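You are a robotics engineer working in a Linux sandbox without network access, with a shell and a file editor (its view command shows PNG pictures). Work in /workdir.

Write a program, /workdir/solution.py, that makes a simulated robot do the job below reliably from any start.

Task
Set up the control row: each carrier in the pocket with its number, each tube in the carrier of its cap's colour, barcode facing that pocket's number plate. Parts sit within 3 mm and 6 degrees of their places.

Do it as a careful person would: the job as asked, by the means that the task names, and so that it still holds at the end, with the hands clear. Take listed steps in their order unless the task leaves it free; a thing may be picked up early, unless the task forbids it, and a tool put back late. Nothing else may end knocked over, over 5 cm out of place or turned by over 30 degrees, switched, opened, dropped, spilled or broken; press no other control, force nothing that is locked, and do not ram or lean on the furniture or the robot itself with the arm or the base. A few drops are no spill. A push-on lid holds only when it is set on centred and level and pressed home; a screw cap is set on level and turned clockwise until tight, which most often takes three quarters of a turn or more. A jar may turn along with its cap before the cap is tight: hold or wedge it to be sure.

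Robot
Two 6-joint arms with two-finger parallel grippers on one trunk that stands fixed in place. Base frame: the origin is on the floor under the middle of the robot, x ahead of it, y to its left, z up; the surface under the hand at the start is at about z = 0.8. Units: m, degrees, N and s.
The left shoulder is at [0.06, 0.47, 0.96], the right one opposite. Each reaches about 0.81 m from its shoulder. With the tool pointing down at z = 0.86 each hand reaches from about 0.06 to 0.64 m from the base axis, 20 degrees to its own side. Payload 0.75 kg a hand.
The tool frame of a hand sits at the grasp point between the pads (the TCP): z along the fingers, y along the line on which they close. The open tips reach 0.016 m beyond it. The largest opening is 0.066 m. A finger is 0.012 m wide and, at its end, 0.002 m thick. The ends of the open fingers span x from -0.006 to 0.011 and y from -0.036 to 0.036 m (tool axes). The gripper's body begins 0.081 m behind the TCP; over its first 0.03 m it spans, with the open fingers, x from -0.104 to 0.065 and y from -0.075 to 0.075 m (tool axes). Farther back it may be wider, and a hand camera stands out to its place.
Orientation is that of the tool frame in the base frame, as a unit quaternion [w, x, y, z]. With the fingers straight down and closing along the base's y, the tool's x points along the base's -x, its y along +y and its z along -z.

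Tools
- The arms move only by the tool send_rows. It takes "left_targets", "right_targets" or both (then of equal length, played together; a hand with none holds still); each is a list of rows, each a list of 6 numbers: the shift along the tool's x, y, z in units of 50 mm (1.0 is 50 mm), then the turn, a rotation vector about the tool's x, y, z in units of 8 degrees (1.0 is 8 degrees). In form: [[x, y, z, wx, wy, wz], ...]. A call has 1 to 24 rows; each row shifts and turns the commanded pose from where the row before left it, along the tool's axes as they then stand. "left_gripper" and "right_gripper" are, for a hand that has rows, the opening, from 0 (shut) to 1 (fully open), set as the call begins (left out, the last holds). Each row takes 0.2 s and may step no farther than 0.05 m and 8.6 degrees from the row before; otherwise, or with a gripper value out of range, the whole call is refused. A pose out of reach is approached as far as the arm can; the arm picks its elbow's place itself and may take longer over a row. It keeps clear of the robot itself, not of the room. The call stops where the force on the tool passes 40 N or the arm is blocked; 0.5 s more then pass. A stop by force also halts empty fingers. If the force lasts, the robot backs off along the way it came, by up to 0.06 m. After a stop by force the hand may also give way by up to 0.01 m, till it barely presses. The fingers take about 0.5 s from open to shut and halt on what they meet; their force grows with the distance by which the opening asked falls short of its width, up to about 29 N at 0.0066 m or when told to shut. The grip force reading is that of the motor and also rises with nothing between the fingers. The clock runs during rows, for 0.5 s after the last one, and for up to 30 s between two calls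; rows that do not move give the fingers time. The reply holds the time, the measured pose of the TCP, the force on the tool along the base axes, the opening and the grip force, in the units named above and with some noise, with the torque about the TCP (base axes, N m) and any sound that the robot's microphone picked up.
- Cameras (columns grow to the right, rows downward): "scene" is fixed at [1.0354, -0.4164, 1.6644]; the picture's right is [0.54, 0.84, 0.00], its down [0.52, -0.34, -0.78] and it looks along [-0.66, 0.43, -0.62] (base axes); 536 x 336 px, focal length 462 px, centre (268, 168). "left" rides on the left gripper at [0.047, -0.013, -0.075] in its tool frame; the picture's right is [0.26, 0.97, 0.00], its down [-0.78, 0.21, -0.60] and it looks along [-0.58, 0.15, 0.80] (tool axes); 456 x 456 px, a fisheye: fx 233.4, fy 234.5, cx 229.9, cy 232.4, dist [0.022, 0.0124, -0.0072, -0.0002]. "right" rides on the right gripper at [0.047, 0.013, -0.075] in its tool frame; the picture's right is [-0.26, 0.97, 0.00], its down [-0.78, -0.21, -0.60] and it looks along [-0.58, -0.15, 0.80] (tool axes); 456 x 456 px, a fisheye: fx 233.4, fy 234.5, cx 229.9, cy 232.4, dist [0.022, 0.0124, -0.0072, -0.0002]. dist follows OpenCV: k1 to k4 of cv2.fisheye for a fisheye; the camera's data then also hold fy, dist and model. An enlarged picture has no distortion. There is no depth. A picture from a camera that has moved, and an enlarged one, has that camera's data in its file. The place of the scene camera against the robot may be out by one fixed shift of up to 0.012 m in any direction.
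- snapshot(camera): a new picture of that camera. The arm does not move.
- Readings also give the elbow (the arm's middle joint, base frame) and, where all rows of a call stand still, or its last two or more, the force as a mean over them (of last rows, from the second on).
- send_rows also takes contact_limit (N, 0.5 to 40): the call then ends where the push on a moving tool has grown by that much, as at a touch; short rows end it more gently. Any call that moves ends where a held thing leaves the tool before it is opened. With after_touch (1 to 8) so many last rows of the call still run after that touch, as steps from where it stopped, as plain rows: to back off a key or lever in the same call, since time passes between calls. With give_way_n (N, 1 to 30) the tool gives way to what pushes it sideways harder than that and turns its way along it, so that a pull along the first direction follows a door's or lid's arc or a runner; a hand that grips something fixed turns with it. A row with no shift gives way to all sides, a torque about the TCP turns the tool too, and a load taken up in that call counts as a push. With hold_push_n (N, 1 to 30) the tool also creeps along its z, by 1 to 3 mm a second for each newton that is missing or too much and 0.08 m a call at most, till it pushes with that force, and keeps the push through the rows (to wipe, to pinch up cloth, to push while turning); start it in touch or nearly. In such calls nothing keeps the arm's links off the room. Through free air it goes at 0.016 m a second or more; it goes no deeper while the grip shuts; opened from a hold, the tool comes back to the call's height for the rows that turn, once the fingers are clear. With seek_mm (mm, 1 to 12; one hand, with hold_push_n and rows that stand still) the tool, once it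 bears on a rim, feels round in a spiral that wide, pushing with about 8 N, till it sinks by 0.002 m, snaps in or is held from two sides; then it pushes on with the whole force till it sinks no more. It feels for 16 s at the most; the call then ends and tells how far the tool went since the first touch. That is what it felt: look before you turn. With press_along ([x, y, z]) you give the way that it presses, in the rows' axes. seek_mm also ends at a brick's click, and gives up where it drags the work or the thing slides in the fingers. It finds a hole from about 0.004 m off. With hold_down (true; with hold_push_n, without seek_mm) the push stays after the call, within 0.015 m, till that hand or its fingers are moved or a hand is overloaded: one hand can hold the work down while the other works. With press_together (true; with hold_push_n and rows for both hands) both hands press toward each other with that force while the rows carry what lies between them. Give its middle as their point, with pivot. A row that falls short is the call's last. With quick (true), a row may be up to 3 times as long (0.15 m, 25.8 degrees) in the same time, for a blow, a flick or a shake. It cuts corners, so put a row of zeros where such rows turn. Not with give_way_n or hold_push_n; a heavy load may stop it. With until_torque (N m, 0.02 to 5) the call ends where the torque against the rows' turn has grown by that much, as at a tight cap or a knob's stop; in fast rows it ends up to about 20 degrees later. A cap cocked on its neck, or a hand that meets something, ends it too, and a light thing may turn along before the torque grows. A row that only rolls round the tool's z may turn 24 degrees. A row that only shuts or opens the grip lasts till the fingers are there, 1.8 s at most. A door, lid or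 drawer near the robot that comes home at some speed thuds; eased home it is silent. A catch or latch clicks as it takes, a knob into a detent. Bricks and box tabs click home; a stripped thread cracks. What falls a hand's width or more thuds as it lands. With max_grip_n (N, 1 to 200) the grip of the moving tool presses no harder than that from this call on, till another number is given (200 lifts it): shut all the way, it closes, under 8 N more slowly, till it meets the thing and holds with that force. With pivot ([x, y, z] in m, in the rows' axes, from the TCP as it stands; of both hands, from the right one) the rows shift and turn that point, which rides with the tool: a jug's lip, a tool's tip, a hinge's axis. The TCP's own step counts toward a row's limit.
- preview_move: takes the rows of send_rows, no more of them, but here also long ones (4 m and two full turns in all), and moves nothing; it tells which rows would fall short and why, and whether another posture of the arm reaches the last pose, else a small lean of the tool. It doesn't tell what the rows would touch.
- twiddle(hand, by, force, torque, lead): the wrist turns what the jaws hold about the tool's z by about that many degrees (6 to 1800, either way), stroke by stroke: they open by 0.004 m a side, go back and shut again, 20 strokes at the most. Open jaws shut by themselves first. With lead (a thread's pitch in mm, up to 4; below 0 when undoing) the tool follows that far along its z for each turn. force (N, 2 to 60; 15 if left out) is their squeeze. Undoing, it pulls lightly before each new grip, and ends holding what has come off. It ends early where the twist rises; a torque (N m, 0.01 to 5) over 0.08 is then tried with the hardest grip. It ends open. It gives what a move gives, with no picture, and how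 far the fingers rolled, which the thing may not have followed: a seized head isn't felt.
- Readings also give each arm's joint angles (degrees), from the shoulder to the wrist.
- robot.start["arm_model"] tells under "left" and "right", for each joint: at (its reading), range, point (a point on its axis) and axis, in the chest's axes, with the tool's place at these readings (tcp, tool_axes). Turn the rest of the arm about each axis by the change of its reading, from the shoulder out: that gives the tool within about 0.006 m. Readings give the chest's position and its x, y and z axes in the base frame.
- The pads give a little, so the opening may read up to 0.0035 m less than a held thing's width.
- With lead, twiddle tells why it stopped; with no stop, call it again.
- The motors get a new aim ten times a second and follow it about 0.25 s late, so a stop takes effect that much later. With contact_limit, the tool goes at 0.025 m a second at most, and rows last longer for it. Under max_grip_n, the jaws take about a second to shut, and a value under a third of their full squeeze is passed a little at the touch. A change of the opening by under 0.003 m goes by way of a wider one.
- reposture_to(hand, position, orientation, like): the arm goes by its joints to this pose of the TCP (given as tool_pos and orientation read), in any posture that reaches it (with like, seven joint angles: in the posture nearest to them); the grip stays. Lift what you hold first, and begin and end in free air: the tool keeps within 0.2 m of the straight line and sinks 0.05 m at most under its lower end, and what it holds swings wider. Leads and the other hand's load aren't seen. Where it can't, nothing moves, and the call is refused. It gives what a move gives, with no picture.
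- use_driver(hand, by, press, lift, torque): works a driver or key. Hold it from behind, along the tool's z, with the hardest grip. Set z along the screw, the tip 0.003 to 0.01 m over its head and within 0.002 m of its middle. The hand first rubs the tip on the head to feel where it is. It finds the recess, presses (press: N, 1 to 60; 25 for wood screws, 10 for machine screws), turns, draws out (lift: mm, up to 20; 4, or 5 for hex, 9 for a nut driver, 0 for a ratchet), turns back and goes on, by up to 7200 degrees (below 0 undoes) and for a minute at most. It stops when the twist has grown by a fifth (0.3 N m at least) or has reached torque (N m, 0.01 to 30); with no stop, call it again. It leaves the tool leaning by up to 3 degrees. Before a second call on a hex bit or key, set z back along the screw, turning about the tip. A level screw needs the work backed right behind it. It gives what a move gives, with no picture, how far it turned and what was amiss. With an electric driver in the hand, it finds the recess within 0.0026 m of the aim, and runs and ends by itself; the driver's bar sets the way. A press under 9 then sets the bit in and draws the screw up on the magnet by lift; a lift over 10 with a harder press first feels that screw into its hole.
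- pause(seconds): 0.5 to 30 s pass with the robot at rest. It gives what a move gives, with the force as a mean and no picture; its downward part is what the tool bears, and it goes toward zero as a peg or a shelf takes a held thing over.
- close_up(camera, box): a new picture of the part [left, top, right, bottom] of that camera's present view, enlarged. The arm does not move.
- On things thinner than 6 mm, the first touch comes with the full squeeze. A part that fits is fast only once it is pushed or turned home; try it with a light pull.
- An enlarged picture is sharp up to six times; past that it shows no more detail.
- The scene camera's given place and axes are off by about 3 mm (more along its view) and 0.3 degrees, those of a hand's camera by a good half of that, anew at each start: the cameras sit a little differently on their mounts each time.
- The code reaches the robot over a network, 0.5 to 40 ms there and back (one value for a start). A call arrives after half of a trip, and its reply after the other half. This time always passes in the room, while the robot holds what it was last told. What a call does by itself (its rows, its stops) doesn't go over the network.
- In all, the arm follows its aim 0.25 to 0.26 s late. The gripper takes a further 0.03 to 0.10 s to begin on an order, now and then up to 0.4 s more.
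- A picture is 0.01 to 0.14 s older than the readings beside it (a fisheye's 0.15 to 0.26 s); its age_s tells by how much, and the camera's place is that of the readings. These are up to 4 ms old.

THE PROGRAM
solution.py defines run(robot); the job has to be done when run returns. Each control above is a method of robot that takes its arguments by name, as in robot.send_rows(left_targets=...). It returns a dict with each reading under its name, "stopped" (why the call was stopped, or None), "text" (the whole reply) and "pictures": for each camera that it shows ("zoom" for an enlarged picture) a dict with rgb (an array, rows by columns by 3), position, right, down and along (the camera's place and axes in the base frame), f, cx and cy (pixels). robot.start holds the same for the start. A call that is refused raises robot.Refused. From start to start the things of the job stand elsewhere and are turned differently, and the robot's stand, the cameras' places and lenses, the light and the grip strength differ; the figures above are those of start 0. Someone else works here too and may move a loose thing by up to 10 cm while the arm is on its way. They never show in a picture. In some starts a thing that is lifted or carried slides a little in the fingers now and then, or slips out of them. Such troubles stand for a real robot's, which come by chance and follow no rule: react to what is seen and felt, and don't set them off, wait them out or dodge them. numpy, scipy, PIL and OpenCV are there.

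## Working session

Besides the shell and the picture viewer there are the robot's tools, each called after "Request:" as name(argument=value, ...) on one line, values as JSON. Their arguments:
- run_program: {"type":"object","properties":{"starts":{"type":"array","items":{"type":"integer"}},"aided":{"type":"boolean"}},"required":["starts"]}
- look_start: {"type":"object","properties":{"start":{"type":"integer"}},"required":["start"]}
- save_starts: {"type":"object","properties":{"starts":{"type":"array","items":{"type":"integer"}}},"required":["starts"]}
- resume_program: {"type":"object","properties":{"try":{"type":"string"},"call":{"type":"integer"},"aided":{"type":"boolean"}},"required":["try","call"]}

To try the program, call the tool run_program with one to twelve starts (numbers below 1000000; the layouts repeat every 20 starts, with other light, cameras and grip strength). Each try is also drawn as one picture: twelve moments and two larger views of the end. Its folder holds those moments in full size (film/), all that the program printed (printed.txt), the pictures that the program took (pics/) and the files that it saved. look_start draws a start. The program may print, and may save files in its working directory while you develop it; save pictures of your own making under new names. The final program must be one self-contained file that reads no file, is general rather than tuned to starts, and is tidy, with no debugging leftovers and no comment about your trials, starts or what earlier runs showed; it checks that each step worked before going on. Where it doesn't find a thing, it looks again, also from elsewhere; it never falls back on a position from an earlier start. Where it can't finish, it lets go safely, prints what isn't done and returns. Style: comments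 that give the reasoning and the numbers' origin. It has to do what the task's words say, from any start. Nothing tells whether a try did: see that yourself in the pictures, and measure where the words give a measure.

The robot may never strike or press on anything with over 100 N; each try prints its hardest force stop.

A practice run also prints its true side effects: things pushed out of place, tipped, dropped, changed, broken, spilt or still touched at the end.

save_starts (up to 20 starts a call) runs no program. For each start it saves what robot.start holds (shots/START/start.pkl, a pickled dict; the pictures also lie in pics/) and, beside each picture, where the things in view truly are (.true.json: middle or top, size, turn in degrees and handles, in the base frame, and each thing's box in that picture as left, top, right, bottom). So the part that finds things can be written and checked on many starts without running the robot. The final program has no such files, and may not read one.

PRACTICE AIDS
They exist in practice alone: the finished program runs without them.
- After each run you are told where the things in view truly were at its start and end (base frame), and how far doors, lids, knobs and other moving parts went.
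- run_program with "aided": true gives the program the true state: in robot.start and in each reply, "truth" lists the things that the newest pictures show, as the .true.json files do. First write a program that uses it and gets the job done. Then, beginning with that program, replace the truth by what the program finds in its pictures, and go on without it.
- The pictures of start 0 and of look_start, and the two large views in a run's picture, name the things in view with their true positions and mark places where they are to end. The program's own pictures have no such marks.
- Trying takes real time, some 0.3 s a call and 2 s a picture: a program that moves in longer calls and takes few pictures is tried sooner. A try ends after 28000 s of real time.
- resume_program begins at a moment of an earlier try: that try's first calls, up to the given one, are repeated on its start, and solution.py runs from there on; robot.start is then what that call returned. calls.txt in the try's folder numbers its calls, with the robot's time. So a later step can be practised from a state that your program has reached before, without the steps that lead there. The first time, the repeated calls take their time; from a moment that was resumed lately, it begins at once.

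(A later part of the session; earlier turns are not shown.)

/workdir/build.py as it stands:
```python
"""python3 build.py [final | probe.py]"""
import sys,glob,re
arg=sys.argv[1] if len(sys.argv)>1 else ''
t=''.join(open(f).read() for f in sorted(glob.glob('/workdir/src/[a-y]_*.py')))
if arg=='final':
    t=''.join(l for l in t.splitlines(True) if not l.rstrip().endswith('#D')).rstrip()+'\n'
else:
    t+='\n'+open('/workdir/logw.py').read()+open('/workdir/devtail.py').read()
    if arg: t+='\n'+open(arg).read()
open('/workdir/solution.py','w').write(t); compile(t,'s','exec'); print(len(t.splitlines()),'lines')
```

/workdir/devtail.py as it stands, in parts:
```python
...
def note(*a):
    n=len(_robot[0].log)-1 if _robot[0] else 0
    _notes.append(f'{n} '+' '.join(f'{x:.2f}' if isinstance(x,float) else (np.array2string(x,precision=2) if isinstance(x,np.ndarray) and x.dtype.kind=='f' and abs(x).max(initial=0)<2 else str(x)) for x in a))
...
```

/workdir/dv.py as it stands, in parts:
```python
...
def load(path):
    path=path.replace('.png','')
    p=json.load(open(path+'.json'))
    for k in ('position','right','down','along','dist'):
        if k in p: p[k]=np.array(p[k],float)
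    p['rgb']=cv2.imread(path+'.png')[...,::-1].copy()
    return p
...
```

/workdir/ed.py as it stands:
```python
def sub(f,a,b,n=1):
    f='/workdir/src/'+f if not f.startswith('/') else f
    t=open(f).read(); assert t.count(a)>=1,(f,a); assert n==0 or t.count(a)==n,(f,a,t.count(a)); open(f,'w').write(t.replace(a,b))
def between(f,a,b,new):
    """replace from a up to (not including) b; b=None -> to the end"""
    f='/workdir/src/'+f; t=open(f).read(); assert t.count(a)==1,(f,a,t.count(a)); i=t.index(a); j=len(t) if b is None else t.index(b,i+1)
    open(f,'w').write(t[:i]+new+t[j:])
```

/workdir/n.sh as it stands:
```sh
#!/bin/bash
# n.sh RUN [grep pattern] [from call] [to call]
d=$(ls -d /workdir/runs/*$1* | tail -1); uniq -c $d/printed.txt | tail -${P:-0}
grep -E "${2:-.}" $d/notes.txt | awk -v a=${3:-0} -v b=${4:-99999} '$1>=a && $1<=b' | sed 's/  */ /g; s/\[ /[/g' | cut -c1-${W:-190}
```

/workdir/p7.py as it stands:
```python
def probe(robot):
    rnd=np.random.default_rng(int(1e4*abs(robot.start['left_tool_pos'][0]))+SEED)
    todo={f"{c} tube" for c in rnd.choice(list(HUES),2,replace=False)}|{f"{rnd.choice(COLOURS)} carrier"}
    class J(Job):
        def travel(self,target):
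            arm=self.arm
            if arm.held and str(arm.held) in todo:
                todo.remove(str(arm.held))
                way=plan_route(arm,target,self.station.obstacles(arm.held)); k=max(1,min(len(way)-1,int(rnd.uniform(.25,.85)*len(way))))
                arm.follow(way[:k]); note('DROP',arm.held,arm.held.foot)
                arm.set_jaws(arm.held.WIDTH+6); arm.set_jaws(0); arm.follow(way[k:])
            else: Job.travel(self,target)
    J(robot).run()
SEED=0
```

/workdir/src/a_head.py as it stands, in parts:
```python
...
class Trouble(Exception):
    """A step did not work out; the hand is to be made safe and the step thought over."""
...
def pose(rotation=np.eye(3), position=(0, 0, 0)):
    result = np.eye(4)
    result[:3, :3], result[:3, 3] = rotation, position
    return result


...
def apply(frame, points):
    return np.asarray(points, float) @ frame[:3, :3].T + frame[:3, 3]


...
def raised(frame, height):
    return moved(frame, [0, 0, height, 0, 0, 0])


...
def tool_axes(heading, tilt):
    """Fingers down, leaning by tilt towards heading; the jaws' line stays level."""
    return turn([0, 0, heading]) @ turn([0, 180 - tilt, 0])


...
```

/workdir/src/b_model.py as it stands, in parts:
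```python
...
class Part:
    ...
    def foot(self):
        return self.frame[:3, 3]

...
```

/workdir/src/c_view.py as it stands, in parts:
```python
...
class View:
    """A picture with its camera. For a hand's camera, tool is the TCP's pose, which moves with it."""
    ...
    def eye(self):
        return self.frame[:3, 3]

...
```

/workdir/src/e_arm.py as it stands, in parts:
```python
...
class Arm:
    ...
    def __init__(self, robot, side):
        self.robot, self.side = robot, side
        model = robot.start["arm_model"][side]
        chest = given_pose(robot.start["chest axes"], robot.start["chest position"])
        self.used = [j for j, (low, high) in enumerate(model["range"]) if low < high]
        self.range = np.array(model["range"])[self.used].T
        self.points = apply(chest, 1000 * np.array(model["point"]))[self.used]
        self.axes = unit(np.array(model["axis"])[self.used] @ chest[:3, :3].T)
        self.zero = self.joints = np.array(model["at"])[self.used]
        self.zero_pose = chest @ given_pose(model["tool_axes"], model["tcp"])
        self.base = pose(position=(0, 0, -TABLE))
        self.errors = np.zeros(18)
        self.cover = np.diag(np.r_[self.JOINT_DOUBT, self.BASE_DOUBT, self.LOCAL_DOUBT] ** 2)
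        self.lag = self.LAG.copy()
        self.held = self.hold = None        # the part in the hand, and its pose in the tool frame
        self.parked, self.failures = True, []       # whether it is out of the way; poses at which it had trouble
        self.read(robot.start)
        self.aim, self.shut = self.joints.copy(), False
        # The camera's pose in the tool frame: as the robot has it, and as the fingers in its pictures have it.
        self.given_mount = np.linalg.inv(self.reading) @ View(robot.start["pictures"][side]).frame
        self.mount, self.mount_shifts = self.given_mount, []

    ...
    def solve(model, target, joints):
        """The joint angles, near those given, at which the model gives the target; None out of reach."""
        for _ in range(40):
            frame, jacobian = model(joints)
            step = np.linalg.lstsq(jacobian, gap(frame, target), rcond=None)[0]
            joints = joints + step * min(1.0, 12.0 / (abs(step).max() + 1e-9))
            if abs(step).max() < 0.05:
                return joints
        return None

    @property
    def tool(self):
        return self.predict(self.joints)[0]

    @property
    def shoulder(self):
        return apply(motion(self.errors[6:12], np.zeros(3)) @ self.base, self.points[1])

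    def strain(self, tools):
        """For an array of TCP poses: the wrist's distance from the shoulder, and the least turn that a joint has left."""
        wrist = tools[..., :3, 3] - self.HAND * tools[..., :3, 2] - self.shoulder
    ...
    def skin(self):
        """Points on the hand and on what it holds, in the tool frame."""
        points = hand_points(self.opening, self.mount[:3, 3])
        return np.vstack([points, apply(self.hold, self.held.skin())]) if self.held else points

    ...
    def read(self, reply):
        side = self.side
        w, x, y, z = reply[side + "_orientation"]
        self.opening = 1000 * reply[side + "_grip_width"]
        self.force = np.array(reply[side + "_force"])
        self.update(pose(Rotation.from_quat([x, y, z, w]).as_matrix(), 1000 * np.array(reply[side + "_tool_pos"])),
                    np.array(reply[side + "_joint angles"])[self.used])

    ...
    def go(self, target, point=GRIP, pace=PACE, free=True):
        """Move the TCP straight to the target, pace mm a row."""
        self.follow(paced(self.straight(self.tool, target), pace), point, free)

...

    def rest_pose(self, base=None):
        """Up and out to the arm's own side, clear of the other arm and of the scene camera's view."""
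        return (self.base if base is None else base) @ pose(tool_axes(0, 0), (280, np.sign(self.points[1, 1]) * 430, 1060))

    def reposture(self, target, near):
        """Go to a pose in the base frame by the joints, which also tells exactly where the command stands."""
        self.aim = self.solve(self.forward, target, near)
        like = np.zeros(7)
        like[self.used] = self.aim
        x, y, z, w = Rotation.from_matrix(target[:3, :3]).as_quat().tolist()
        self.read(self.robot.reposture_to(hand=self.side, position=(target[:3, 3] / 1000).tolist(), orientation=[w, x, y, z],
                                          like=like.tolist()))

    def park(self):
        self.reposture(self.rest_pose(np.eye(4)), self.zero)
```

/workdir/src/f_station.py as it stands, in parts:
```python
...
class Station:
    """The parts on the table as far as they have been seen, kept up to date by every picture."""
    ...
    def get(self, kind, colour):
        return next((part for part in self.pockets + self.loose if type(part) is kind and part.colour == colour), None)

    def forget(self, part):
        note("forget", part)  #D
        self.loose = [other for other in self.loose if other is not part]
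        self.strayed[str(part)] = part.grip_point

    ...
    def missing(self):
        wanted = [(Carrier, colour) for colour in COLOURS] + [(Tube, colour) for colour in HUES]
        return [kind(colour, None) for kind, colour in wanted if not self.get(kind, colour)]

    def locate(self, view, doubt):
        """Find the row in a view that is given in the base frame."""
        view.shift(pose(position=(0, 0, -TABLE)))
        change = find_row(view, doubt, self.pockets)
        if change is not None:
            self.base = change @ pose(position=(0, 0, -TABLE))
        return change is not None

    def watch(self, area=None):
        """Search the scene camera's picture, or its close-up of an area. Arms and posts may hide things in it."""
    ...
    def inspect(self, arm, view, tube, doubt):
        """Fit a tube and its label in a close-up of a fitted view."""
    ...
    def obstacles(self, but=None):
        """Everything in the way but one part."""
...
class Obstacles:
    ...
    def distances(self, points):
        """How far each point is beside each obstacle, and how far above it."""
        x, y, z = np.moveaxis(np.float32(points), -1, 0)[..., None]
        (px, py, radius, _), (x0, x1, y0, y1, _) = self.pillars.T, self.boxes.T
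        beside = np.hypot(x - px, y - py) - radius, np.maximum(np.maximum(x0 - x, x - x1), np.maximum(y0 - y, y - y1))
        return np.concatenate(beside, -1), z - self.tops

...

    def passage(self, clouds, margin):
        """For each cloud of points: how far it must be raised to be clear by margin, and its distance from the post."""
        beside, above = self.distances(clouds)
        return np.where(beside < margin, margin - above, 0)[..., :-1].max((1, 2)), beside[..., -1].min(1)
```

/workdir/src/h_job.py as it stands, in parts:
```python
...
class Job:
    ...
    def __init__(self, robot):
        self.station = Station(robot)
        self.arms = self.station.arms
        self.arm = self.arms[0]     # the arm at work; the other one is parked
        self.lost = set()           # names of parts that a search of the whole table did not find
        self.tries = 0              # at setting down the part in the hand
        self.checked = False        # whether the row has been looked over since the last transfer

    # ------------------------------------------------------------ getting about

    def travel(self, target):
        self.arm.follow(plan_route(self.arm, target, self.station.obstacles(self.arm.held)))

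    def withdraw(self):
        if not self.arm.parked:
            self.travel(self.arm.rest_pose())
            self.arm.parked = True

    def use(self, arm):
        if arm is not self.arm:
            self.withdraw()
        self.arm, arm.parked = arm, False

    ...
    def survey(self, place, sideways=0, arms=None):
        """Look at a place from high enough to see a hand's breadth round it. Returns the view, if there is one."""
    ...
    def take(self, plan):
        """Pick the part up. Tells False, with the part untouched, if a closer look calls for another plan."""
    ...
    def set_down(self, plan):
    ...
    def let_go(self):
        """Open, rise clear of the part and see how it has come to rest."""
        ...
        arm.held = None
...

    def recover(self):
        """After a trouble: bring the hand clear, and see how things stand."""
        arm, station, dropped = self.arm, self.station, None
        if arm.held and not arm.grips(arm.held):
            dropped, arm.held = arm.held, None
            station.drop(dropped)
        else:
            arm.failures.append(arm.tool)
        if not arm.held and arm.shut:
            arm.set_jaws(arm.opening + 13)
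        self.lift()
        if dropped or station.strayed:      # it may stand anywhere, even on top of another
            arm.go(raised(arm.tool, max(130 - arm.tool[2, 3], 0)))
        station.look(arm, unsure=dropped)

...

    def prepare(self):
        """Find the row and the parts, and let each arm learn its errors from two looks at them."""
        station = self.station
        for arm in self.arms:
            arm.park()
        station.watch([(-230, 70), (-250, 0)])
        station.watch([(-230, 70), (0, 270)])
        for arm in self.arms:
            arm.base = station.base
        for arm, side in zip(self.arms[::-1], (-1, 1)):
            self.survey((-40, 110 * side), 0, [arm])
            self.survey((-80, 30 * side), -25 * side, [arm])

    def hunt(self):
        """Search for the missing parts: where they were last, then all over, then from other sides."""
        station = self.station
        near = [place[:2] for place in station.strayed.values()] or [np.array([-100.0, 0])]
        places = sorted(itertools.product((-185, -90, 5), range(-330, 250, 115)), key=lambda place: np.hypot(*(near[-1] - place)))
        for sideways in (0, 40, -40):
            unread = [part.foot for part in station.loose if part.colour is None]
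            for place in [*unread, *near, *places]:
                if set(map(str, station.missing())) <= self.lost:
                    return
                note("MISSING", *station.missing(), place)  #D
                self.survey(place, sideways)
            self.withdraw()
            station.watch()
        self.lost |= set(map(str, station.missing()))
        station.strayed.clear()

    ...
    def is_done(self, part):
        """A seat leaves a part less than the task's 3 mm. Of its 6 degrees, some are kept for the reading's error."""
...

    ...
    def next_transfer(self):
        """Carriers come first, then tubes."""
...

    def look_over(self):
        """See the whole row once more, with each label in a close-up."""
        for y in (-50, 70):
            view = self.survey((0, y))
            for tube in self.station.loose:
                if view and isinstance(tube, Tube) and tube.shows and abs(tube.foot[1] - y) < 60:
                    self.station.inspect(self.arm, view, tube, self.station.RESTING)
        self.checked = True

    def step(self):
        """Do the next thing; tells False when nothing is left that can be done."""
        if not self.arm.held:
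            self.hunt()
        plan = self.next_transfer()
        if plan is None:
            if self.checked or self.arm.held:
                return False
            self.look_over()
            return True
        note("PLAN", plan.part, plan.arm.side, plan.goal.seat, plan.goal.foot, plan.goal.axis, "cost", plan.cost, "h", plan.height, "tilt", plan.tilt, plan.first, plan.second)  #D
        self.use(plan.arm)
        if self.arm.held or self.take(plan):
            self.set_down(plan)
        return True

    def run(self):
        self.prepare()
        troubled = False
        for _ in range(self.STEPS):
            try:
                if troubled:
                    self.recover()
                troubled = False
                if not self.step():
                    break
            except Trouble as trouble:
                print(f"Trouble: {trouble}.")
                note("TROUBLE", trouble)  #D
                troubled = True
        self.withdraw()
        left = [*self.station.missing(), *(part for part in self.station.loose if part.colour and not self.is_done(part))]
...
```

```bash
cd /workdir && cp -r src src_ctx5 && cat > e1.py <<'EOF'
from ed import *
sub('e_arm.py','''        self.aim = self.solve(self.forward, target, near)
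        like = np.zeros(7)
        like[self.used] = self.aim
        x, y, z, w = Rotation.from_matrix(target[:3, :3]).as_quat().tolist()
        self.read(self.robot.reposture_to(hand=self.side, position=(target[:3, 3] / 1000).tolist(), orientation=[w, x, y, z],
                                          like=like.tolist()))
''','''        aim = self.solve(self.forward, target, near)
        if aim is None:
            raise Trouble(f"the {self.side} arm does not reach there")
        like = np.zeros(7)
        like[self.used] = aim
        x, y, z, w = Rotation.from_matrix(target[:3, :3]).as_quat().tolist()
        self.read(self.robot.reposture_to(hand=self.side, position=(target[:3, 3] / 1000).tolist(),
                                          orientation=[w, x, y, z], like=like.tolist()))
        self.aim = aim
''')
sub('e_arm.py','''        self.zero_pose = chest @''','''        self.sign = np.sign(self.points[1, 1])      # of its shoulder's y
        self.zero_pose = chest @''')
sub('e_arm.py','''        return (self.base if base is None else base) @ pose(tool_axes(0, 0), (280, np.sign(self.points[1, 1]) * 430, 1060))''',
'''        return pose(tool_axes(0, 0), (280, 430 * self.sign, 1060))''')
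sub('e_arm.py','''    def rest_pose(self, base=None):
        """Up and out to the arm's own side, clear of the other arm and of the scene camera's view."""''','''    @property
    def rest_pose(self):
        """In the base frame: up and out to the arm's own side, clear of the other arm and the scene camera's view."""''')
sub('e_arm.py','''        self.reposture(self.rest_pose(np.eye(4)), self.zero)''','''        self.reposture(self.rest_pose, self.zero)''')
sub('h_job.py','self.travel(self.arm.rest_pose())','self.travel(self.arm.base @ self.arm.rest_pose)')
sub('f_station.py','''    def passage(self''','''    def fall(self, points):
        """How far these points can sink till one of them meets something."""
        beside, above = self.distances(points)
        return above[beside < 0].min()

    def passage(self''')
sub('h_job.py','''        self.checked = False        # whether the row has been looked over since the last transfer
''','''        self.checked = False        # whether the row has been looked over since the last transfer
        self.finished = False       # whether nothing is left that can be done
''')
sub('h_job.py','''    def recover(self):''','''    def lower(self):
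        """The last resort for a part in the hand: it is let go just over whatever is under it."""
        arm = self.arm
        fall = self.station.obstacles(arm.held).fall(apply(arm.tool, arm.skin()))
        arm.go(raised(arm.tool, 3 - fall), pace=10)
        self.let_go()

    def recover(self):''')
between('h_job.py','    def prepare(self):','    def hunt(self):','''    def attempt(self, action, *arguments):
        """Tell whether an action went through. If not, the hand is brought clear."""
        try:
            action(*arguments)
            return True
        except (Trouble, self.station.robot.Refused) as trouble:
            print(f"Trouble: {trouble}.")
            note("TROUBLE", trouble)  #D
            if action != self.recover and self.station.base is not None:
                self.attempt(self.recover)
            return False

    def scout(self, arm, y):
        """Look for the row from a hand, held as high as at the start and that far to its own side."""
        arm.reposture(pose(tool_axes(0, 0), (300, y * arm.sign, 1050)), arm.zero)
        self.station.robot.pause(seconds=0.5)
        view = View(self.station.robot.snapshot(camera=arm.side)["pictures"][arm.side])
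        arm.park()
        self.station.locate(view, np.diag([8, 8, 8, 3, 3, 3]) ** 2)

    def prepare(self):
        """Find the row and the parts, and let each arm learn its errors from two looks at them."""
        station = self.station
        for arm in self.arms:
            self.attempt(arm.park)
        station.watch([(-230, 70), (-250, 0)])
        station.watch([(-230, 70), (0, 270)])
        for y, arm in itertools.product((40, 200), self.arms):
            if station.base is None:
                self.attempt(self.scout, arm, y)
        if station.base is not None:
            for arm in self.arms:
                arm.base = station.base
            for arm in self.arms[::-1]:
                self.attempt(self.survey, (-40, 110 * arm.sign), 0, [arm])
                self.attempt(self.survey, (-80, 30 * arm.sign), -25 * arm.sign, [arm])

''')
between('h_job.py','    def look_over(self):',None,'''    def look_over(self):
        """See each part once more, and each label in a close-up. A part that does not show counts as missing."""
        station, unseen = self.station, list(self.station.loose)
        for sideways in (0, 0, 30, -30):
            if unseen:
                place = min((part.foot for part in unseen), key=lambda foot: foot[1]) + [0, 50 * (sideways == 0), 0]
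                view = self.survey(place, sideways)
                for part in [part for part in unseen if view and part.shows and np.hypot(*(part.foot - place)[:2]) < 75]:
                    unseen.remove(part)
                    if isinstance(part, Tube):
                        station.inspect(self.arm, view, part, station.RESTING)
        for part in unseen:
            if part in station.loose:
                station.forget(part)
        self.checked = True

    def step(self):
        """Do the next thing."""
        if not self.arm.held:
            self.hunt()
        plan = self.next_transfer()
        if plan:
            note("PLAN", plan.part, plan.arm.side, plan.goal.seat, plan.goal.foot, plan.goal.axis, "cost", plan.cost, "h", plan.height, "tilt", plan.tilt, plan.first, plan.second)  #D
            self.use(plan.arm)
            if self.arm.held or self.take(plan):
                self.set_down(plan)
        elif self.arm.held:
            self.lower()
        elif not self.checked:
            self.look_over()
        else:
            self.finished = True

    def run(self):
        self.prepare()
        if self.station.base is None:
            print("Not done: the row of pockets was not found.")
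            return
        for _ in range(self.STEPS):
            if not self.finished:
                self.attempt(self.step)
        if self.arm.held:
            self.attempt(self.lower)
        if not (self.attempt(self.withdraw) or self.attempt(self.withdraw)):
            self.attempt(self.arm.park)
        left = [*self.station.missing(), *(part for part in self.station.loose if part.colour and not self.is_done(part))]
        print("Not done: " + ", ".join(map(str, left)) + "." if left else "The control row is set up.")


def run(robot):
    Job(robot).run()
''')
EOF
python3 e1.py && python3 build.py p7.py; python3 - <<'EOF'
import json,glob
for s in range(0,20,3):
    f=glob.glob(f'/workdir/shots/{s}/pics/*scene*.true.json')
    t=json.load(open(f[0]))
    t=t if isinstance(t,list) else t.get('things',t)
    print(s,[(x['name'][:14],[round(v,3) for v in x.get('centre',x.get('top'))]) for x in t][:14] if s==0 else [(x['name'][:14],[round(v,3) for v in x.get('centre',x.get('top'))]) for x in t if 'red cap' in x['name']])
EOF
```

```text
2030 lines
0 [('red banded car', [0.265, 0.175, 0.823]), ('yellow banded ', [0.332, 0.175, 0.823]), ('green banded c', [0.345, 0.098, 0.823]), ('blue banded ca', [0.358, 0.021, 0.823]), ('grey banded ca', [0.436, 0.216, 0.823]), ('red capped con', [0.305, -0.078, 0.845]), ('yellow capped ', [0.305, -0.166, 0.845]), ('green capped c', [0.305, -0.034, 0.845]), ('blue capped co', [0.305, -0.122, 0.845]), ('far left drawe', [0.378, -0.006, 0.626])]
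3 [('red capped con', [0.305, -0.078, 0.845])]
6 [('red capped con', [0.305, -0.128, 0.845])]
9 [('red capped con', [0.405, -0.078, 0.845])]
12 [('red capped con', [0.305, -0.078, 0.845])]
15 [('red capped con', [0.305, -0.078, 0.845])]
18 [('red capped con', [0.355, -0.128, 0.845])]
```

```bash
cd /workdir && python3 - <<'EOF'
from ed import *
sub('h_job.py','''        self.station.robot.pause(seconds=0.5)
''','')
EOF
cat > p8.py <<'EOF'
def probe(robot):
    real=Station.watch
    def blind(self,area=None): return None
    Station.watch=blind
    try: Job(robot).run()
    finally: Station.watch=real
EOF
python3 build.py p8.py
```

```text
2021 lines
```

Request:
run_program(starts=[1009,1006], aided=true)

```text
start 1009: the program ran to its end; ended at 790 s after 548 calls; force stops 0; side effects: none; picture: runs/020_start1009/film.png
truly, at the start (base frame, m): red banded carrier middle [0.475, 0.12, 0.823], turned 24.0 degrees; yellow banded carrier middle [0.545, 0.213, 0.823], turned -16.0 degrees; green banded carrier middle [0.454, 0.022, 0.823], turned -119.0 degrees; blue banded carrier middle [0.431, 0.185, 0.823], turned 105.0 degrees; grey banded carrier middle [0.383, 0.109, 0.823], turned 145.0 degrees; red capped control tube middle [0.405, -0.078, 0.845], turned -40.0 degrees; yellow capped control tube middle [0.405, -0.166, 0.845], turned -125.0 degrees; green capped control tube middle [0.405, -0.034, 0.845], turned -80.0 degrees; blue capped control tube middle [0.405, -0.122, 0.845], turned -155.0 degrees
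truly, at the end (base frame, m): red banded carrier middle [0.567, 0.135, 0.828], turned 30.0 degrees; yellow banded carrier middle [0.559, 0.077, 0.828], turned -5.0 degrees; green banded carrier middle [0.555, 0.019, 0.828], turned -124.0 degrees; blue banded carrier middle [0.559, -0.037, 0.828], turned 71.0 degrees; grey banded carrier middle [0.568, -0.096, 0.828], turned 103.0 degrees; red capped control tube middle [0.567, 0.135, 0.863], turned -89.0 degrees; yellow capped control tube middle [0.559, 0.077, 0.863], turned -90.0 degrees; green capped control tube middle [0.555, 0.018, 0.863], turned -92.0 degrees; blue capped control tube middle [0.559, -0.036, 0.863], turned -89.0 degrees; flat-top tube carrier middle [0.659, -0.546, 0.913], turned -65.0 degrees
truly, parts that move: far left drawer slides from 0 (shut) to 360 (open) mm: 0 at the start, 0 to 0 on the way, 0 at the end; middle left drawer slides from 0 (shut) to 360 (open) mm: 0 at the start, 0 to 0 on the way, 0 at the end
Trouble: the grey carrier does not go down into its place.
The control row is set up.

start 1006: the program ran to its end; ended at 578 s after 398 calls; force stops 0; side effects: none; picture: runs/020_start1006/film.png
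truly, at the start (base frame, m): red banded carrier middle [0.364, 0.016, 0.823], turned -2.0 degrees; yellow banded carrier middle [0.284, 0.029, 0.823], turned 166.0 degrees; green banded carrier middle [0.36, -0.049, 0.823], turned 31.0 degrees; blue banded carrier middle [0.301, 0.141, 0.823], turned -35.0 degrees; grey banded carrier middle [0.387, 0.187, 0.823], turned 147.0 degrees; red capped control tube middle [0.305, -0.128, 0.845], turned -40.0 degrees; yellow capped control tube middle [0.305, -0.216, 0.845], turned -125.0 degrees; green capped control tube middle [0.305, -0.084, 0.845], turned -80.0 degrees; blue capped control tube middle [0.305, -0.172, 0.845], turned -155.0 degrees; far left drawer middle [0.378, -0.056, 0.626], slid to 0.0 (shut 0.0, open 0.36)
truly, at the end (base frame, m): red banded carrier middle [0.468, 0.086, 0.828], turned 8.0 degrees; yellow banded carrier middle [0.459, 0.027, 0.828], turned 175.0 degrees; green banded carrier middle [0.456, -0.031, 0.828], turned 28.0 degrees; blue banded carrier middle [0.459, -0.087, 0.828], turned -76.0 degrees; grey banded carrier middle [0.468, -0.146, 0.828], turned 112.0 degrees; red capped control tube middle [0.468, 0.086, 0.863], turned -90.0 degrees; yellow capped control tube middle [0.459, 0.027, 0.863], turned -93.0 degrees; green capped control tube middle [0.456, -0.031, 0.863], turned -90.0 degrees; blue capped control tube middle [0.459, -0.087, 0.863], turned -89.0 degrees; flat-top tube carrier middle [0.559, -0.596, 0.913], turned -65.0 degrees; sample tube middle [0.61, -0.589, 0.946], turned -30.0 degrees; funnel-mouth tube carrier middle [0.61, -0.589, 0.913], turned -80.0 degrees
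truly, parts that move: far left drawer slides from 0 (shut) to 360 (open) mm: 0 at the start, 0 to 0 on the way, 0 at the end
The control row is set up.
```

```bash
cd /workdir && W=200 ./n.sh 020_start1009 'PLAN|TROUBLE|DOWN|PLACED|MISSING|row' | head -70
```

```text
5 row [0.50 0.80 0.99 1.00 0.66]
14 MISSING red tube yellow tube green tube blue tube [-100.0 0.0]
16 MISSING red tube yellow tube green tube blue tube (-90, 15)
18 MISSING red tube yellow tube green tube blue tube (-185, 15)
20 MISSING red tube yellow tube green tube blue tube (-90, -100)
22 MISSING red tube yellow tube green tube blue tube (5, 15)
24 MISSING red tube yellow tube green tube blue tube (-90, 130)
26 MISSING red tube yellow tube green tube blue tube (-185, -100)
28 PLAN red carrier left red pocket [12.0 116.0 4.3] [0.00 0.00 1.00] cost 1.03 h 35.00 tilt 24 -40 -35
48 DOWN 0.88
51 PLACED red carrier red pocket [0.23 0.40 0.00] 0.00 0.89 0.00
51 PLAN yellow carrier left yellow pocket [3.0 58.0 4.3] [0.00 0.00 1.00] cost 3.68 h 35.00 tilt 30 -25 -15
72 DOWN 1.11
75 PLACED yellow carrier yellow pocket [0.58 -0.91 0.00] 0.00 0.88 0.00
75 PLAN grey carrier right grey pocket [12.0 -116.0 4.3] [0.00 0.00 1.00] cost 5.39 h 35.00 tilt 36 60 40
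99 DOWN 10.72
104 DOWN 7.18
116 DOWN 12.74
122 DOWN 10.66
129 DOWN 13.85
138 DOWN 7.38
139 TROUBLE the grey carrier does not go down into its place
141 PLAN grey carrier right None [-85.0 -120.0 0.0] [0.00 0.00 1.00] cost 2.28 h 35.61 tilt 36 40 100
149 DOWN 1.15
152 PLACED grey carrier None [0.17 0.97 0.00] 0.00 0.90 0.00
152 PLAN grey carrier right grey pocket [12.0 -116.0 4.3] [0.00 0.00 1.00] cost 3.81 h 35.00 tilt 30 95 15
172 DOWN 0.76
175 PLACED grey carrier grey pocket [0.91 0.12 0.00] 0.00 0.92 0.00
175 PLAN green carrier left green pocket [0.0 0.0 4.3] [0.00 0.00 1.00] cost 9.28 h 35.00 tilt 36 -60 -65
199 DOWN 0.91
202 PLACED green carrier green pocket [-0.03 -0.63 0.00] 0.00 0.94 0.00
202 PLAN blue carrier left None [-185.0 40.0 0.0] [0.00 0.00 1.00] cost 12.99 h 35.00 tilt 12 -40 -50
224 DOWN -0.20
227 PLACED blue carrier None [0.31 -0.37 0.00] 0.00 0.86 0.00
227 PLAN blue carrier right blue pocket [3.0 -58.0 4.3] [0.00 0.00 1.00] cost 8.02 h 35.00 tilt 42 40 15
252 DOWN 0.93
255 PLACED blue carrier blue pocket [0.70 0.57 0.00] 0.00 0.94 0.00
255 PLAN blue tube right blue carrier [3.7 -57.4 22.3] [0.00 0.00 1.00] cost 6.31 h 73.00 tilt 48 15 15
259 PLAN blue tube right blue carrier [3.7 -57.4 22.3] [0.00 0.00 1.00] cost 4.61 h 73.00 tilt 42 -10 55
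289 DOWN 1.28
293 PLACED blue tube blue carrier [-0.27 -0.57 0.00] 0.36 0.85 1.21
293 PLAN green tube left green carrier [0.3 -0.8 22.3] [0.00 0.00 1.00] cost 7.82 h 73.00 tilt 42 -35 -35
300 PLAN green tube left green carrier [0.3 -0.9 22.3] [0.00 0.00 1.00] cost 2.89 h 73.00 tilt 42 -25 -35
336 DOWN 1.16
340 PLACED green tube green carrier [-0.51 0.45 0.00] 0.45 0.67 1.45
340 PLAN red tube left red carrier [12.9 116.7 22.3] [0.00 0.00 1.00] cost 5.00 h 73.00 tilt 42 -45 -45
373 DOWN 1.33
377 PLACED red tube red carrier [-0.43 0.67 0.00] 0.16 0.87 -48.37
377 PLAN red tube left red carrier [12.6 115.0 22.4] [0.00 0.00 1.00] cost 4.83 h 73.00 tilt 36 5 -45
381 PLAN red tube left red carrier [12.7 114.9 22.4] [0.00 0.00 1.00] cost 1.89 h 73.00 tilt 36 0 -50
415 DOWN 1.75
419 PLACED red tube red carrier [-0.90 1.04 0.00] 0.08 0.67 -1.37
419 PLAN yellow tube right yellow carrier [3.7 57.2 22.5] [0.00 0.00 1.00] cost 16.76 h 73.00 tilt 66 25 25
424 PLAN yellow tube left yellow carrier [3.7 57.1 22.4] [0.00 0.00 1.00] cost 9.76 h 73.00 tilt 54 -45 -10
460 DOWN 1.03
464 PLACED yellow tube yellow carrier [-1.11 -1.74 0.00] 0.22 0.76 1.49
477 PLAN blue tube right blue carrier [3.7 -57.3 22.4] [0.00 0.00 1.00] cost 5.31 h 73.00 tilt 48 20 25
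516 DOWN 4.95
530 DOWN 1.33
534 PLACED blue tube blue carrier [-0.09 0.74 -0.09] 0.17 0.84 0.20
```

```bash
cd /workdir && W=230 ./n.sh 020_start1009 'truth|down|DOWN|HOLD|look|go' 86 139 | cut -c1-200 | head -120
```

```text
86 go right by [-0.8 0.8 3.0 0.1 -0.8 -0.1] miss [-0.53 0.68 -0.37 0.74 -1.10 -0.28] dq [-0.00 -0.05 0.35 0.43 -0.69 -0.49] lag [0.09 -0.47 -0.76 0.55 -0.40 -0.63] F [-8.2 -12.7 0.7]
88 go right by [0.0 0.0 13.0 0.0 0.0 0.0] miss [0.5 1.3 11.7 0.5 -0.1 0.1] dq [-0.03 -1.11 0.12 0.28 0.14 -0.28] lag [0.0 -2.3 -0.6 0.5 0.1 -0.4] F [9.6 16.5 -4.5]
89 look right SOUND [-0.03 -0.02 0.05 0.07 0.07 0.03] greC28:0.75 bluC79:0.91
89 HOLD grey carrier 31.70 [1.09 0.53 -0.10] [0.8 0.0 57.3] 0.78
89 truth grey carrier at [-172.6 88.3 24.0] est-true [-2.9 -1.2 1.3] tilt 0 est 0.83 yaw 144.00 label 54.00 est -0.13
90 go right by [186.7 -202.9 26.7 -0.1 -0.8 -20.4] miss [-0.4 2.1 4.2 0.6 -0.0 -0.2] dq [0.17 -0.38 -0.05 -0.03 0.05 0.52] lag [-0.1 -2.1 -0.3 0.3 -0.3 0.1] F [13.2 10.3 -4.2]
91 look right SOUND [2.3 -1.0 -0.8 0.0 -0.3 0.1] greP58:0.98 bluP102:0.86 greP65:0.74
91 HOLD grey carrier 31.70 [1.12 0.32 -0.08] [-0.4 1.0 57.3] 0.90
91 truth grey carrier at [15.4 -117.7 47.0] est-true [-0.37 -1.61 0.24] tilt 1 est 1.05 yaw 124.00 label 34.00 est -20.37
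92 go right by [-2.9 3.0 -3.3 1.0 0.4 -0.2] miss [0.66 0.50 0.11 -0.31 -0.20 -0.17] dq [0.03 0.07 -0.16 -0.08 0.01 0.07] lag [-0.1 -2.0 -0.5 0.2 -0.3 -0.1] F [13.5 10.1 -4.5]
93 look right SOUND [0.87 -0.06 -0.23 -0.09 -0.06 0.12] greP55:0.93 bluP94:0.88 greP69:0.77
93 HOLD grey carrier 31.70 [1.07 0.21 0.08] [0.0 0.2 57.3] 0.90
93 truth grey carrier at [12.4 -115.7 43.0] est-true [-0.15 -1.30 0.90] tilt 1 est 0.21 yaw 124.00 label 34.00 est -20.29
94 go right by [-1.3 0.0 -2.9 0.2 -0.0 -0.3] miss [-1.26 0.64 -0.92 0.02 0.19 -0.20] dq [0.04 0.02 0.10 0.34 0.04 0.01] lag [-0.07 -1.95 -0.29 0.62 -0.24 -0.08] F [12.4 8.4 -2.5]
95 go right by [-1.12 0.63 -1.00 0.02 0.19 -0.20] miss [0.63 -0.23 -0.82 -0.34 -0.22 -0.21] dq [0.02 0.09 -0.19 -0.38 0.18 0.32] lag [-0.05 -1.86 -0.48 0.07 0.24 0.24] F [8.9 6.9 -3.6]
96 go right by [0.5 0.0 -4.5 -0.3 -0.2 -0.2] miss [0.9 -0.5 -2.2 -0.3 -0.3 -0.3] dq [-0.01 0.22 0.06 -0.28 -0.38 0.20] lag [-0.06 -0.39 -0.42 -0.42 -0.54 0.44] F [-3.6 -2.5 3.0]
96 down 12.16 [1.95 0.39]
97 go right by [0.6 -0.3 -4.5 -0.3 -0.3 -0.3] miss [-0.6 -0.3 -4.1 -0.5 -0.0 -0.1] dq [0.07 0.41 -0.08 -0.24 0.02 0.13] lag [0.00 -0.19 -0.50 -0.38 -0.14 0.40] F [0.9 0.0 3.1]
97 down 11.80 [0.42 0.64]
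98 go right by [-0.7 0.1 -4.5 -0.5 -0.0 -0.1] miss [-0.5 0.1 -3.5 -0.3 0.0 0.1] dq [-0.08 0.33 -0.07 0.55 0.12 -0.57] lag [-0.08 -0.27 -0.57 0.16 -0.02 -0.17] F [-2.8 -3.5 2.3]
98 down 10.83 [0.55 0.95]
99 look right SOUND [-0.14 0.11 -0.50 0.05 0.10 -0.01] greP45:0.93 bluP87:0.87 greP62:0.87
99 HOLD grey carrier 31.70 [1.07 0.21 0.14] [0.4 -0.3 57.3] 0.94
99 truth grey carrier at [11.4 -115.7 38.0] est-true [-0.31 -1.15 0.01] tilt 1 est 0.52 yaw 124.00 label 34.00 est -20.64
99 DOWN 10.72
100 go right by [0.0 0.0 4.0 0.0 0.0 0.0] miss [1.6 0.8 3.7 0.2 -0.4 -0.3] dq [0.06 -0.26 -0.03 -0.36 -0.37 0.53] lag [-0.0 -2.2 -0.4 -0.2 -0.2 0.3] F [11.0 6.9 -5.0]
101 go right by [-0.0 -0.2 -4.5 -0.1 -0.8 -0.2] miss [-0.3 -1.4 -2.2 -0.8 0.1 -0.2] dq [0.00 0.08 0.16 -0.45 0.01 0.26] lag [-0.0 -2.1 -0.2 -0.2 -0.3 0.3] F [12.9 8.6 -4.2]
101 down 8.77 [1.96 0.55]
102 go right by [-0.3 -0.7 -4.5 -0.8 0.1 -0.2] miss [-0.9 -0.1 -3.7 -0.4 0.4 -0.3] dq [-0.03 0.38 -0.12 0.29 0.17 -0.03] lag [-0.05 -0.28 -0.30 0.15 -0.18 0.24] F [0.2 0.3 3.1]
102 down 8.00 [1.37 1.85]
103 go right by [-0.6 0.3 -4.5 -0.4 0.4 -0.3] miss [-0.9 0.3 -3.8 -0.6 0.1 0.0] dq [0.06 0.33 0.03 0.10 -0.06 -0.30] lag [0.02 -0.33 -0.27 0.36 -0.24 -0.06] F [-0.9 -1.4 2.3]
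103 down 7.33 [1.4 2.2]
104 look right SOUND [0.61 -0.05 -0.39 0.06 0.11 -0.08] greP32:1.00 bluP82:0.83 greP51:0.88
104 HOLD grey carrier 31.70 [1.10 0.21 0.05] [-0.1 -0.5 57.3] 0.93
104 truth grey carrier at [11.4 -116.7 35.0] est-true [-0.35 -1.77 -0.52] tilt 1 est 0.47 yaw 124.00 label 34.00 est -20.74
104 DOWN 7.18
105 go right by [0.0 0.0 7.5 0.0 0.0 0.0] miss [2.5 0.5 3.5 -0.1 -0.5 0.0] dq [0.00 -0.11 -0.29 -0.41 -0.20 0.11] lag [-0.0 -2.2 -0.5 0.3 -0.2 -0.3] F [5.5 4.8 -6.8]
106 go right by [0.5 3.3 0.5 -0.6 -0.3 0.2] miss [-0.75 1.13 -1.14 -0.98 0.16 0.10] dq [-0.02 0.03 -0.00 0.71 0.08 -0.99] lag [-0.1 -2.2 -0.5 1.0 -0.4 -0.9] F [8.7 5.9 -4.5]
107 go right by [-0.62 1.87 -0.97 -0.98 0.16 0.10] miss [0.67 -1.55 -1.90 -1.44 -0.05 -0.60] dq [0.04 -0.02 0.13 -1.12 -0.15 0.97] lag [-0.0 -2.2 -0.4 -0.5 -0.5 0.5] F [5.6 5.0 -4.0]
108 go right by [0.61 -0.44 -0.95 -1.44 -0.05 -0.61] miss [-2.3 0.3 -2.2 -1.2 0.7 -0.2] dq [0.02 0.11 -0.16 0.41 0.65 -0.31] lag [-0.0 -2.1 -0.6 0.1 0.1 -0.0] F [12.7 8.5 -4.7]
109 go right by [-1.79 1.23 -1.17 -1.22 0.73 -0.17] miss [-2.1 0.2 -1.5 -1.3 0.7 -0.1] dq [-0.03 0.04 -0.05 0.61 0.57 -0.67] lag [-0.0 -2.0 -0.6 0.9 0.5 -0.8] F [11.0 8.7 -6.0]
110 go right by [-1.55 1.13 -1.41 -1.25 0.72 -0.07] miss [1.73 -0.65 -0.70 -1.26 -0.10 -0.70] dq [0.02 0.05 -0.00 -0.97 -0.29 0.93] lag [-0.02 -1.97 -0.62 -0.40 -0.10 0.51] F [3.2 3.6 -5.3]
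111 go right by [1.64 0.32 -0.96 -1.26 -0.10 -0.69] miss [0.24 1.15 -0.95 -0.86 0.09 -0.14] dq [-0.04 -0.05 0.13 0.56 -0.27 -0.66] lag [-0.1 -2.0 -0.5 0.2 -0.5 -0.4] F [1.8 1.3 -4.9]
112 go right by [0.31 1.81 -0.97 -0.86 0.09 -0.13] miss [0.09 0.96 -1.43 -0.98 0.09 -0.20] dq [0.05 0.01 0.03 0.01 -0.11 -0.11] lag [-0.0 -2.0 -0.5 0.4 -0.5 -0.4] F [3.3 3.6 -3.9]
113 go right by [0.1 1.7 -4.5 -1.0 0.1 -0.2] miss [-1.5 -0.8 -3.3 -1.2 0.7 -0.6] dq [-0.03 0.24 -0.04 -0.02 0.40 0.31] lag [-0.04 -0.45 -0.49 0.35 -0.07 -0.04] F [-4.8 -2.4 1.8]
113 down 13.53 [1.44 -0.97]
114 go right by [-1.0 0.1 -4.4 -1.2 0.7 -0.6] miss [-1.3 -1.2 -4.2 -1.3 0.7 -0.7] dq [0.01 0.33 -0.02 -0.48 0.28 0.81] lag [-0.02 -0.36 -0.51 -0.51 0.13 0.66] F [-2.3 0.4 2.8]
114 down 13.25 [1.70 -1.33]
115 go right by [-0.8 -0.2 -4.4 -1.3 0.7 -0.7] miss [-1.1 -1.0 -4.2 -1.3 0.7 -0.7] dq [0.01 0.36 -0.08 -0.45 0.29 0.78] lag [-0.01 -0.32 -0.59 -0.48 0.15 0.64] F [-0.1 -0.6 4.1]
115 down 12.97 [1.83 -1.14]
116 look right SOUND [0.44 -0.13 -0.34 -0.05 0.03 0.06] greP50:0.94 bluP92:0.84 greP65:0.86
116 HOLD grey carrier 31.70 [1.07 0.24 0.13] [-0.9 -1.8 57.3] 0.88
116 truth grey carrier at [11.4 -113.7 40.0] est-true [-0.95 -1.57 0.02] tilt 3 est 1.96 yaw 124.00 label 34.00 est -19.83
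116 DOWN 12.74
117 go right by [0.00 0.00 1.96 0.00 0.00 0.00] miss [-0.37 -0.20 0.27 0.16 -0.18 -0.10] dq [0.02 -0.03 -0.06 -0.16 0.23 0.26] lag [-0.02 -0.37 -1.04 -0.19 0.08 0.11] F [-9.4 -6.4 0.1]
118 go right by [1.1 -3.2 -0.9 -1.6 0.7 -0.9] miss [0.09 -0.91 0.18 -0.74 0.47 -0.49] dq [0.05 -0.11 0.27 -0.68 -0.25 0.90] lag [0.03 -0.48 -0.76 -0.79 -0.28 0.88] F [-11.0 -7.9 0.4]
119 go right by [0.4 -0.3 -4.5 -0.7 0.5 -0.5] miss [-1.3 0.3 -3.7 -0.5 0.8 0.0] dq [-0.06 0.34 -0.03 0.75 0.12 -0.63] lag [-0.03 -0.35 -0.79 0.30 -0.35 -0.20] F [-6.3 -5.3 1.9]
119 down 12.40 [-0.9 3.2]
120 go right by [-0.7 0.6 -4.5 -0.5 0.8 0.0] miss [-0.9 -0.4 -2.9 -0.7 0.5 0.1] dq [0.02 0.22 0.05 0.01 0.06 -0.16] lag [-0.02 -0.46 -0.74 -0.04 -0.29 0.07] F [-10.3 -6.3 0.8]
120 down 10.82 [-0.5 2.5]
121 go right by [-0.5 0.1 -4.5 -0.7 0.5 0.1] miss [-1.4 -0.7 -4.5 -0.7 0.7 0.1] dq [-0.01 0.36 0.03 0.01 0.16 0.04] lag [-0.02 -0.32 -0.72 -0.04 -0.13 0.11] F [-5.0 -3.2 2.4]
121 down 10.85 [-1.0 2.2]
122 look right SOUND [0.32 -0.09 -0.25 0.02 0.09 0.02] greP45:0.91 bluP84:0.83 greP61:0.79
122 HOLD grey carrier 31.70 [1.08 0.26 0.16] [-0.3 -0.8 57.3] 0.94
122 truth grey carrier at [13.4 -116.7 38.0] est-true [-0.34 -1.72 -0.04] tilt 2 est 0.83 yaw 123.00 label 33.00 est -20.66
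122 DOWN 10.66
123 go right by [0.0 0.0 4.0 0.0 0.0 0.0] miss [0.42 0.11 1.27 -0.06 0.04 -0.05] dq [0.01 -0.08 -0.09 -0.07 0.07 0.08] lag [-0.0 -2.2 -0.7 0.0 -0.1 0.0] F [5.2 4.3 -6.7]
124 go right by [-0.4 3.0 -1.0 -0.8 0.3 0.0] miss [-0.4 2.0 -1.4 -0.8 0.3 -0.2] dq [0.05 -0.02 0.14 0.54 -0.22 -0.43] lag [0.0 -2.2 -0.5 0.5 -0.3 -0.2] F [6.0 3.8 -5.9]
125 go right by [-0.2 2.7 -1.0 -0.8 0.3 -0.2] miss [-0.61 0.22 -1.95 -1.33 0.44 -0.10] dq [-0.06 0.06 -0.12 0.39 0.48 -0.64] lag [-0.0 -2.2 -0.6 0.6 0.2 -0.6] F [8.7 7.2 -5.3]
126 go right by [-0.3 1.2 -4.4 -1.3 0.4 -0.1] miss [-2.3 -1.5 -5.2 -1.8 0.9 -0.2] dq [-0.00 0.34 0.02 -0.16 0.55 -0.04] lag [-0.05 -0.36 -0.61 0.25 0.11 -0.35] F [-2.7 -1.1 1.9]
126 down 15.47 [-2.5 -1.7]
127 go right by [-1.6 -0.2 -4.4 -1.8 0.9 -0.2] miss [-0.5 0.4 -3.1 -1.1 0.5 -0.7] dq [0.04 0.26 0.08 -0.11 -0.25 0.48] lag [-0.01 -0.43 -0.53 -0.09 -0.37 0.17] F [-7.4 -4.4 1.1]
127 down 14.05 [-0.64 0.26]
128 go right by [-0.1 1.2 -4.5 -1.1 0.5 -0.7] miss [-2.3 -0.4 -4.1 -1.4 0.7 -0.4] dq [0.02 0.22 0.17 0.04 0.20 0.19] lag [0.01 -0.47 -0.36 -0.06 -0.24 0.08] F [-2.7 -1.8 1.6]
128 down 13.69 [-2.5 -0.6]
129 look right SOUND [0.29 0.07 -0.21 -0.05 -0.06 -0.01] greP53:0.94 bluP97:0.87 greP67:0.76
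129 HOLD grey carrier 31.70 [1.12 0.23 0.06] [-1.2 -1.0 57.3] 0.90
129 truth grey carrier at [15.4 -114.7 41.0] est-true [-0.77 -1.34 0.14] tilt 2 est 1.56 yaw 124.00 label 34.00 est -20.38
129 DOWN 13.85
130 go right by [0.00 0.00 0.85 0.00 0.00 0.00] miss [0.26 0.02 1.50 -0.04 -0.05 -0.14] dq [0.04 -0.04 -0.07 -0.32 0.07 0.40] lag [0.01 -0.49 -0.41 -0.07 -0.17 0.09] F [-2.1 -2.4 1.0]
131 go right by [-5.5 -2.5 -0.9 -1.1 1.1 -0.3] miss [-1.86 -0.10 -1.00 -0.12 -0.05 -0.30] dq [-0.03 -0.04 0.14 0.62 0.25 -0.41] lag [-0.0 -2.2 -0.3 0.6 0.1 -0.5] F [11.6 7.1 -5.6]
132 go right by [-1.90 -0.00 -1.00 -0.12 -0.05 -0.29] miss [1.70 -0.78 -0.03 -0.22 -0.83 -0.66] dq [0.01 0.06 -0.11 -0.82 -0.15 0.95] lag [-0.0 -2.2 -0.4 -0.4 -0.1 0.4] F [3.5 2.9 -5.4]
133 go right by [1.05 -0.60 -0.53 -0.22 -0.83 -0.65] miss [0.30 0.53 -1.05 0.19 -0.40 -0.85] dq [0.02 0.03 0.04 -0.06 -0.19 0.74] lag [0.0 -2.1 -0.3 -0.5 -0.6 0.4] F [5.5 3.7 -3.5]
134 go right by [-0.0 0.4 -4.5 0.2 -0.4 -0.8] miss [-1.7 -0.1 -3.3 -0.4 0.5 -0.5] dq [-0.01 0.06 0.50 0.46 -0.40 0.09] lag [-0.0 -2.1 0.1 0.4 -0.9 0.1] F [12.2 8.4 -3.1]
134 down 11.53 [1.8 2.8]
135 go right by [-1.4 0.2 -4.5 -0.4 0.5 -0.6] miss [0.1 -0.3 -2.3 -0.5 0.2 -0.5] dq [-0.02 0.37 -0.37 -0.21 0.34 0.47] lag [-0.03 -0.34 -0.22 -0.23 0.18 0.52] F [4.2 3.1 4.5]
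135 down 9.34 [3.6 2.7]
136 go right by [0.3 0.2 -4.5 -0.5 0.2 -0.5] miss [-0.4 -0.5 -3.5 -0.4 0.5 -0.4] dq [-0.11 0.36 -0.07 0.43 0.04 -0.10] lag [-0.14 -0.35 -0.29 0.01 -0.44 -0.05] F [-2.2 -2.2 2.9]
136 down 8.37 [3.2 2.5]
137 go right by [-0.0 -0.1 -4.5 -0.4 0.5 -0.4] miss [-1.0 -0.4 -4.1 -0.5 0.4 -0.1] dq [0.02 0.32 0.11 0.02 -0.11 0.03] lag [-0.12 -0.38 -0.18 -0.41 -0.59 0.08] F [-4.3 -2.9 3.6]
137 down 7.99 [2.5 2.5]
138 look right SOUND [0.51 0.26 -0.64 0.04 0.10 -0.01] greP32:1.00 bluP80:0.86 greP50:0.90
138 HOLD grey carrier 31.70 [1.09 0.24 0.16] [-0.3 -0.6 57.3] 0.90
138 truth grey carrier at [10.4 -117.7 35.0] est-true [-0.73 -0.92 -0.33] tilt 1 est 0.68 yaw 124.00 label 34.00 est -20.48
138 DOWN 7.38
139 go right by [0.0 0.0 7.3 0.0 0.0 0.0] miss [-0.26 0.79 1.03 0.23 0.38 -0.23] dq [0.01 -0.10 0.02 0.50 -0.03 -0.03] lag [-0.1 -2.3 -0.2 0.2 -0.2 -0.1] F [9.2 5.8 -6.1]
139 TROUBLE the grey carrier does not go down into its place
```

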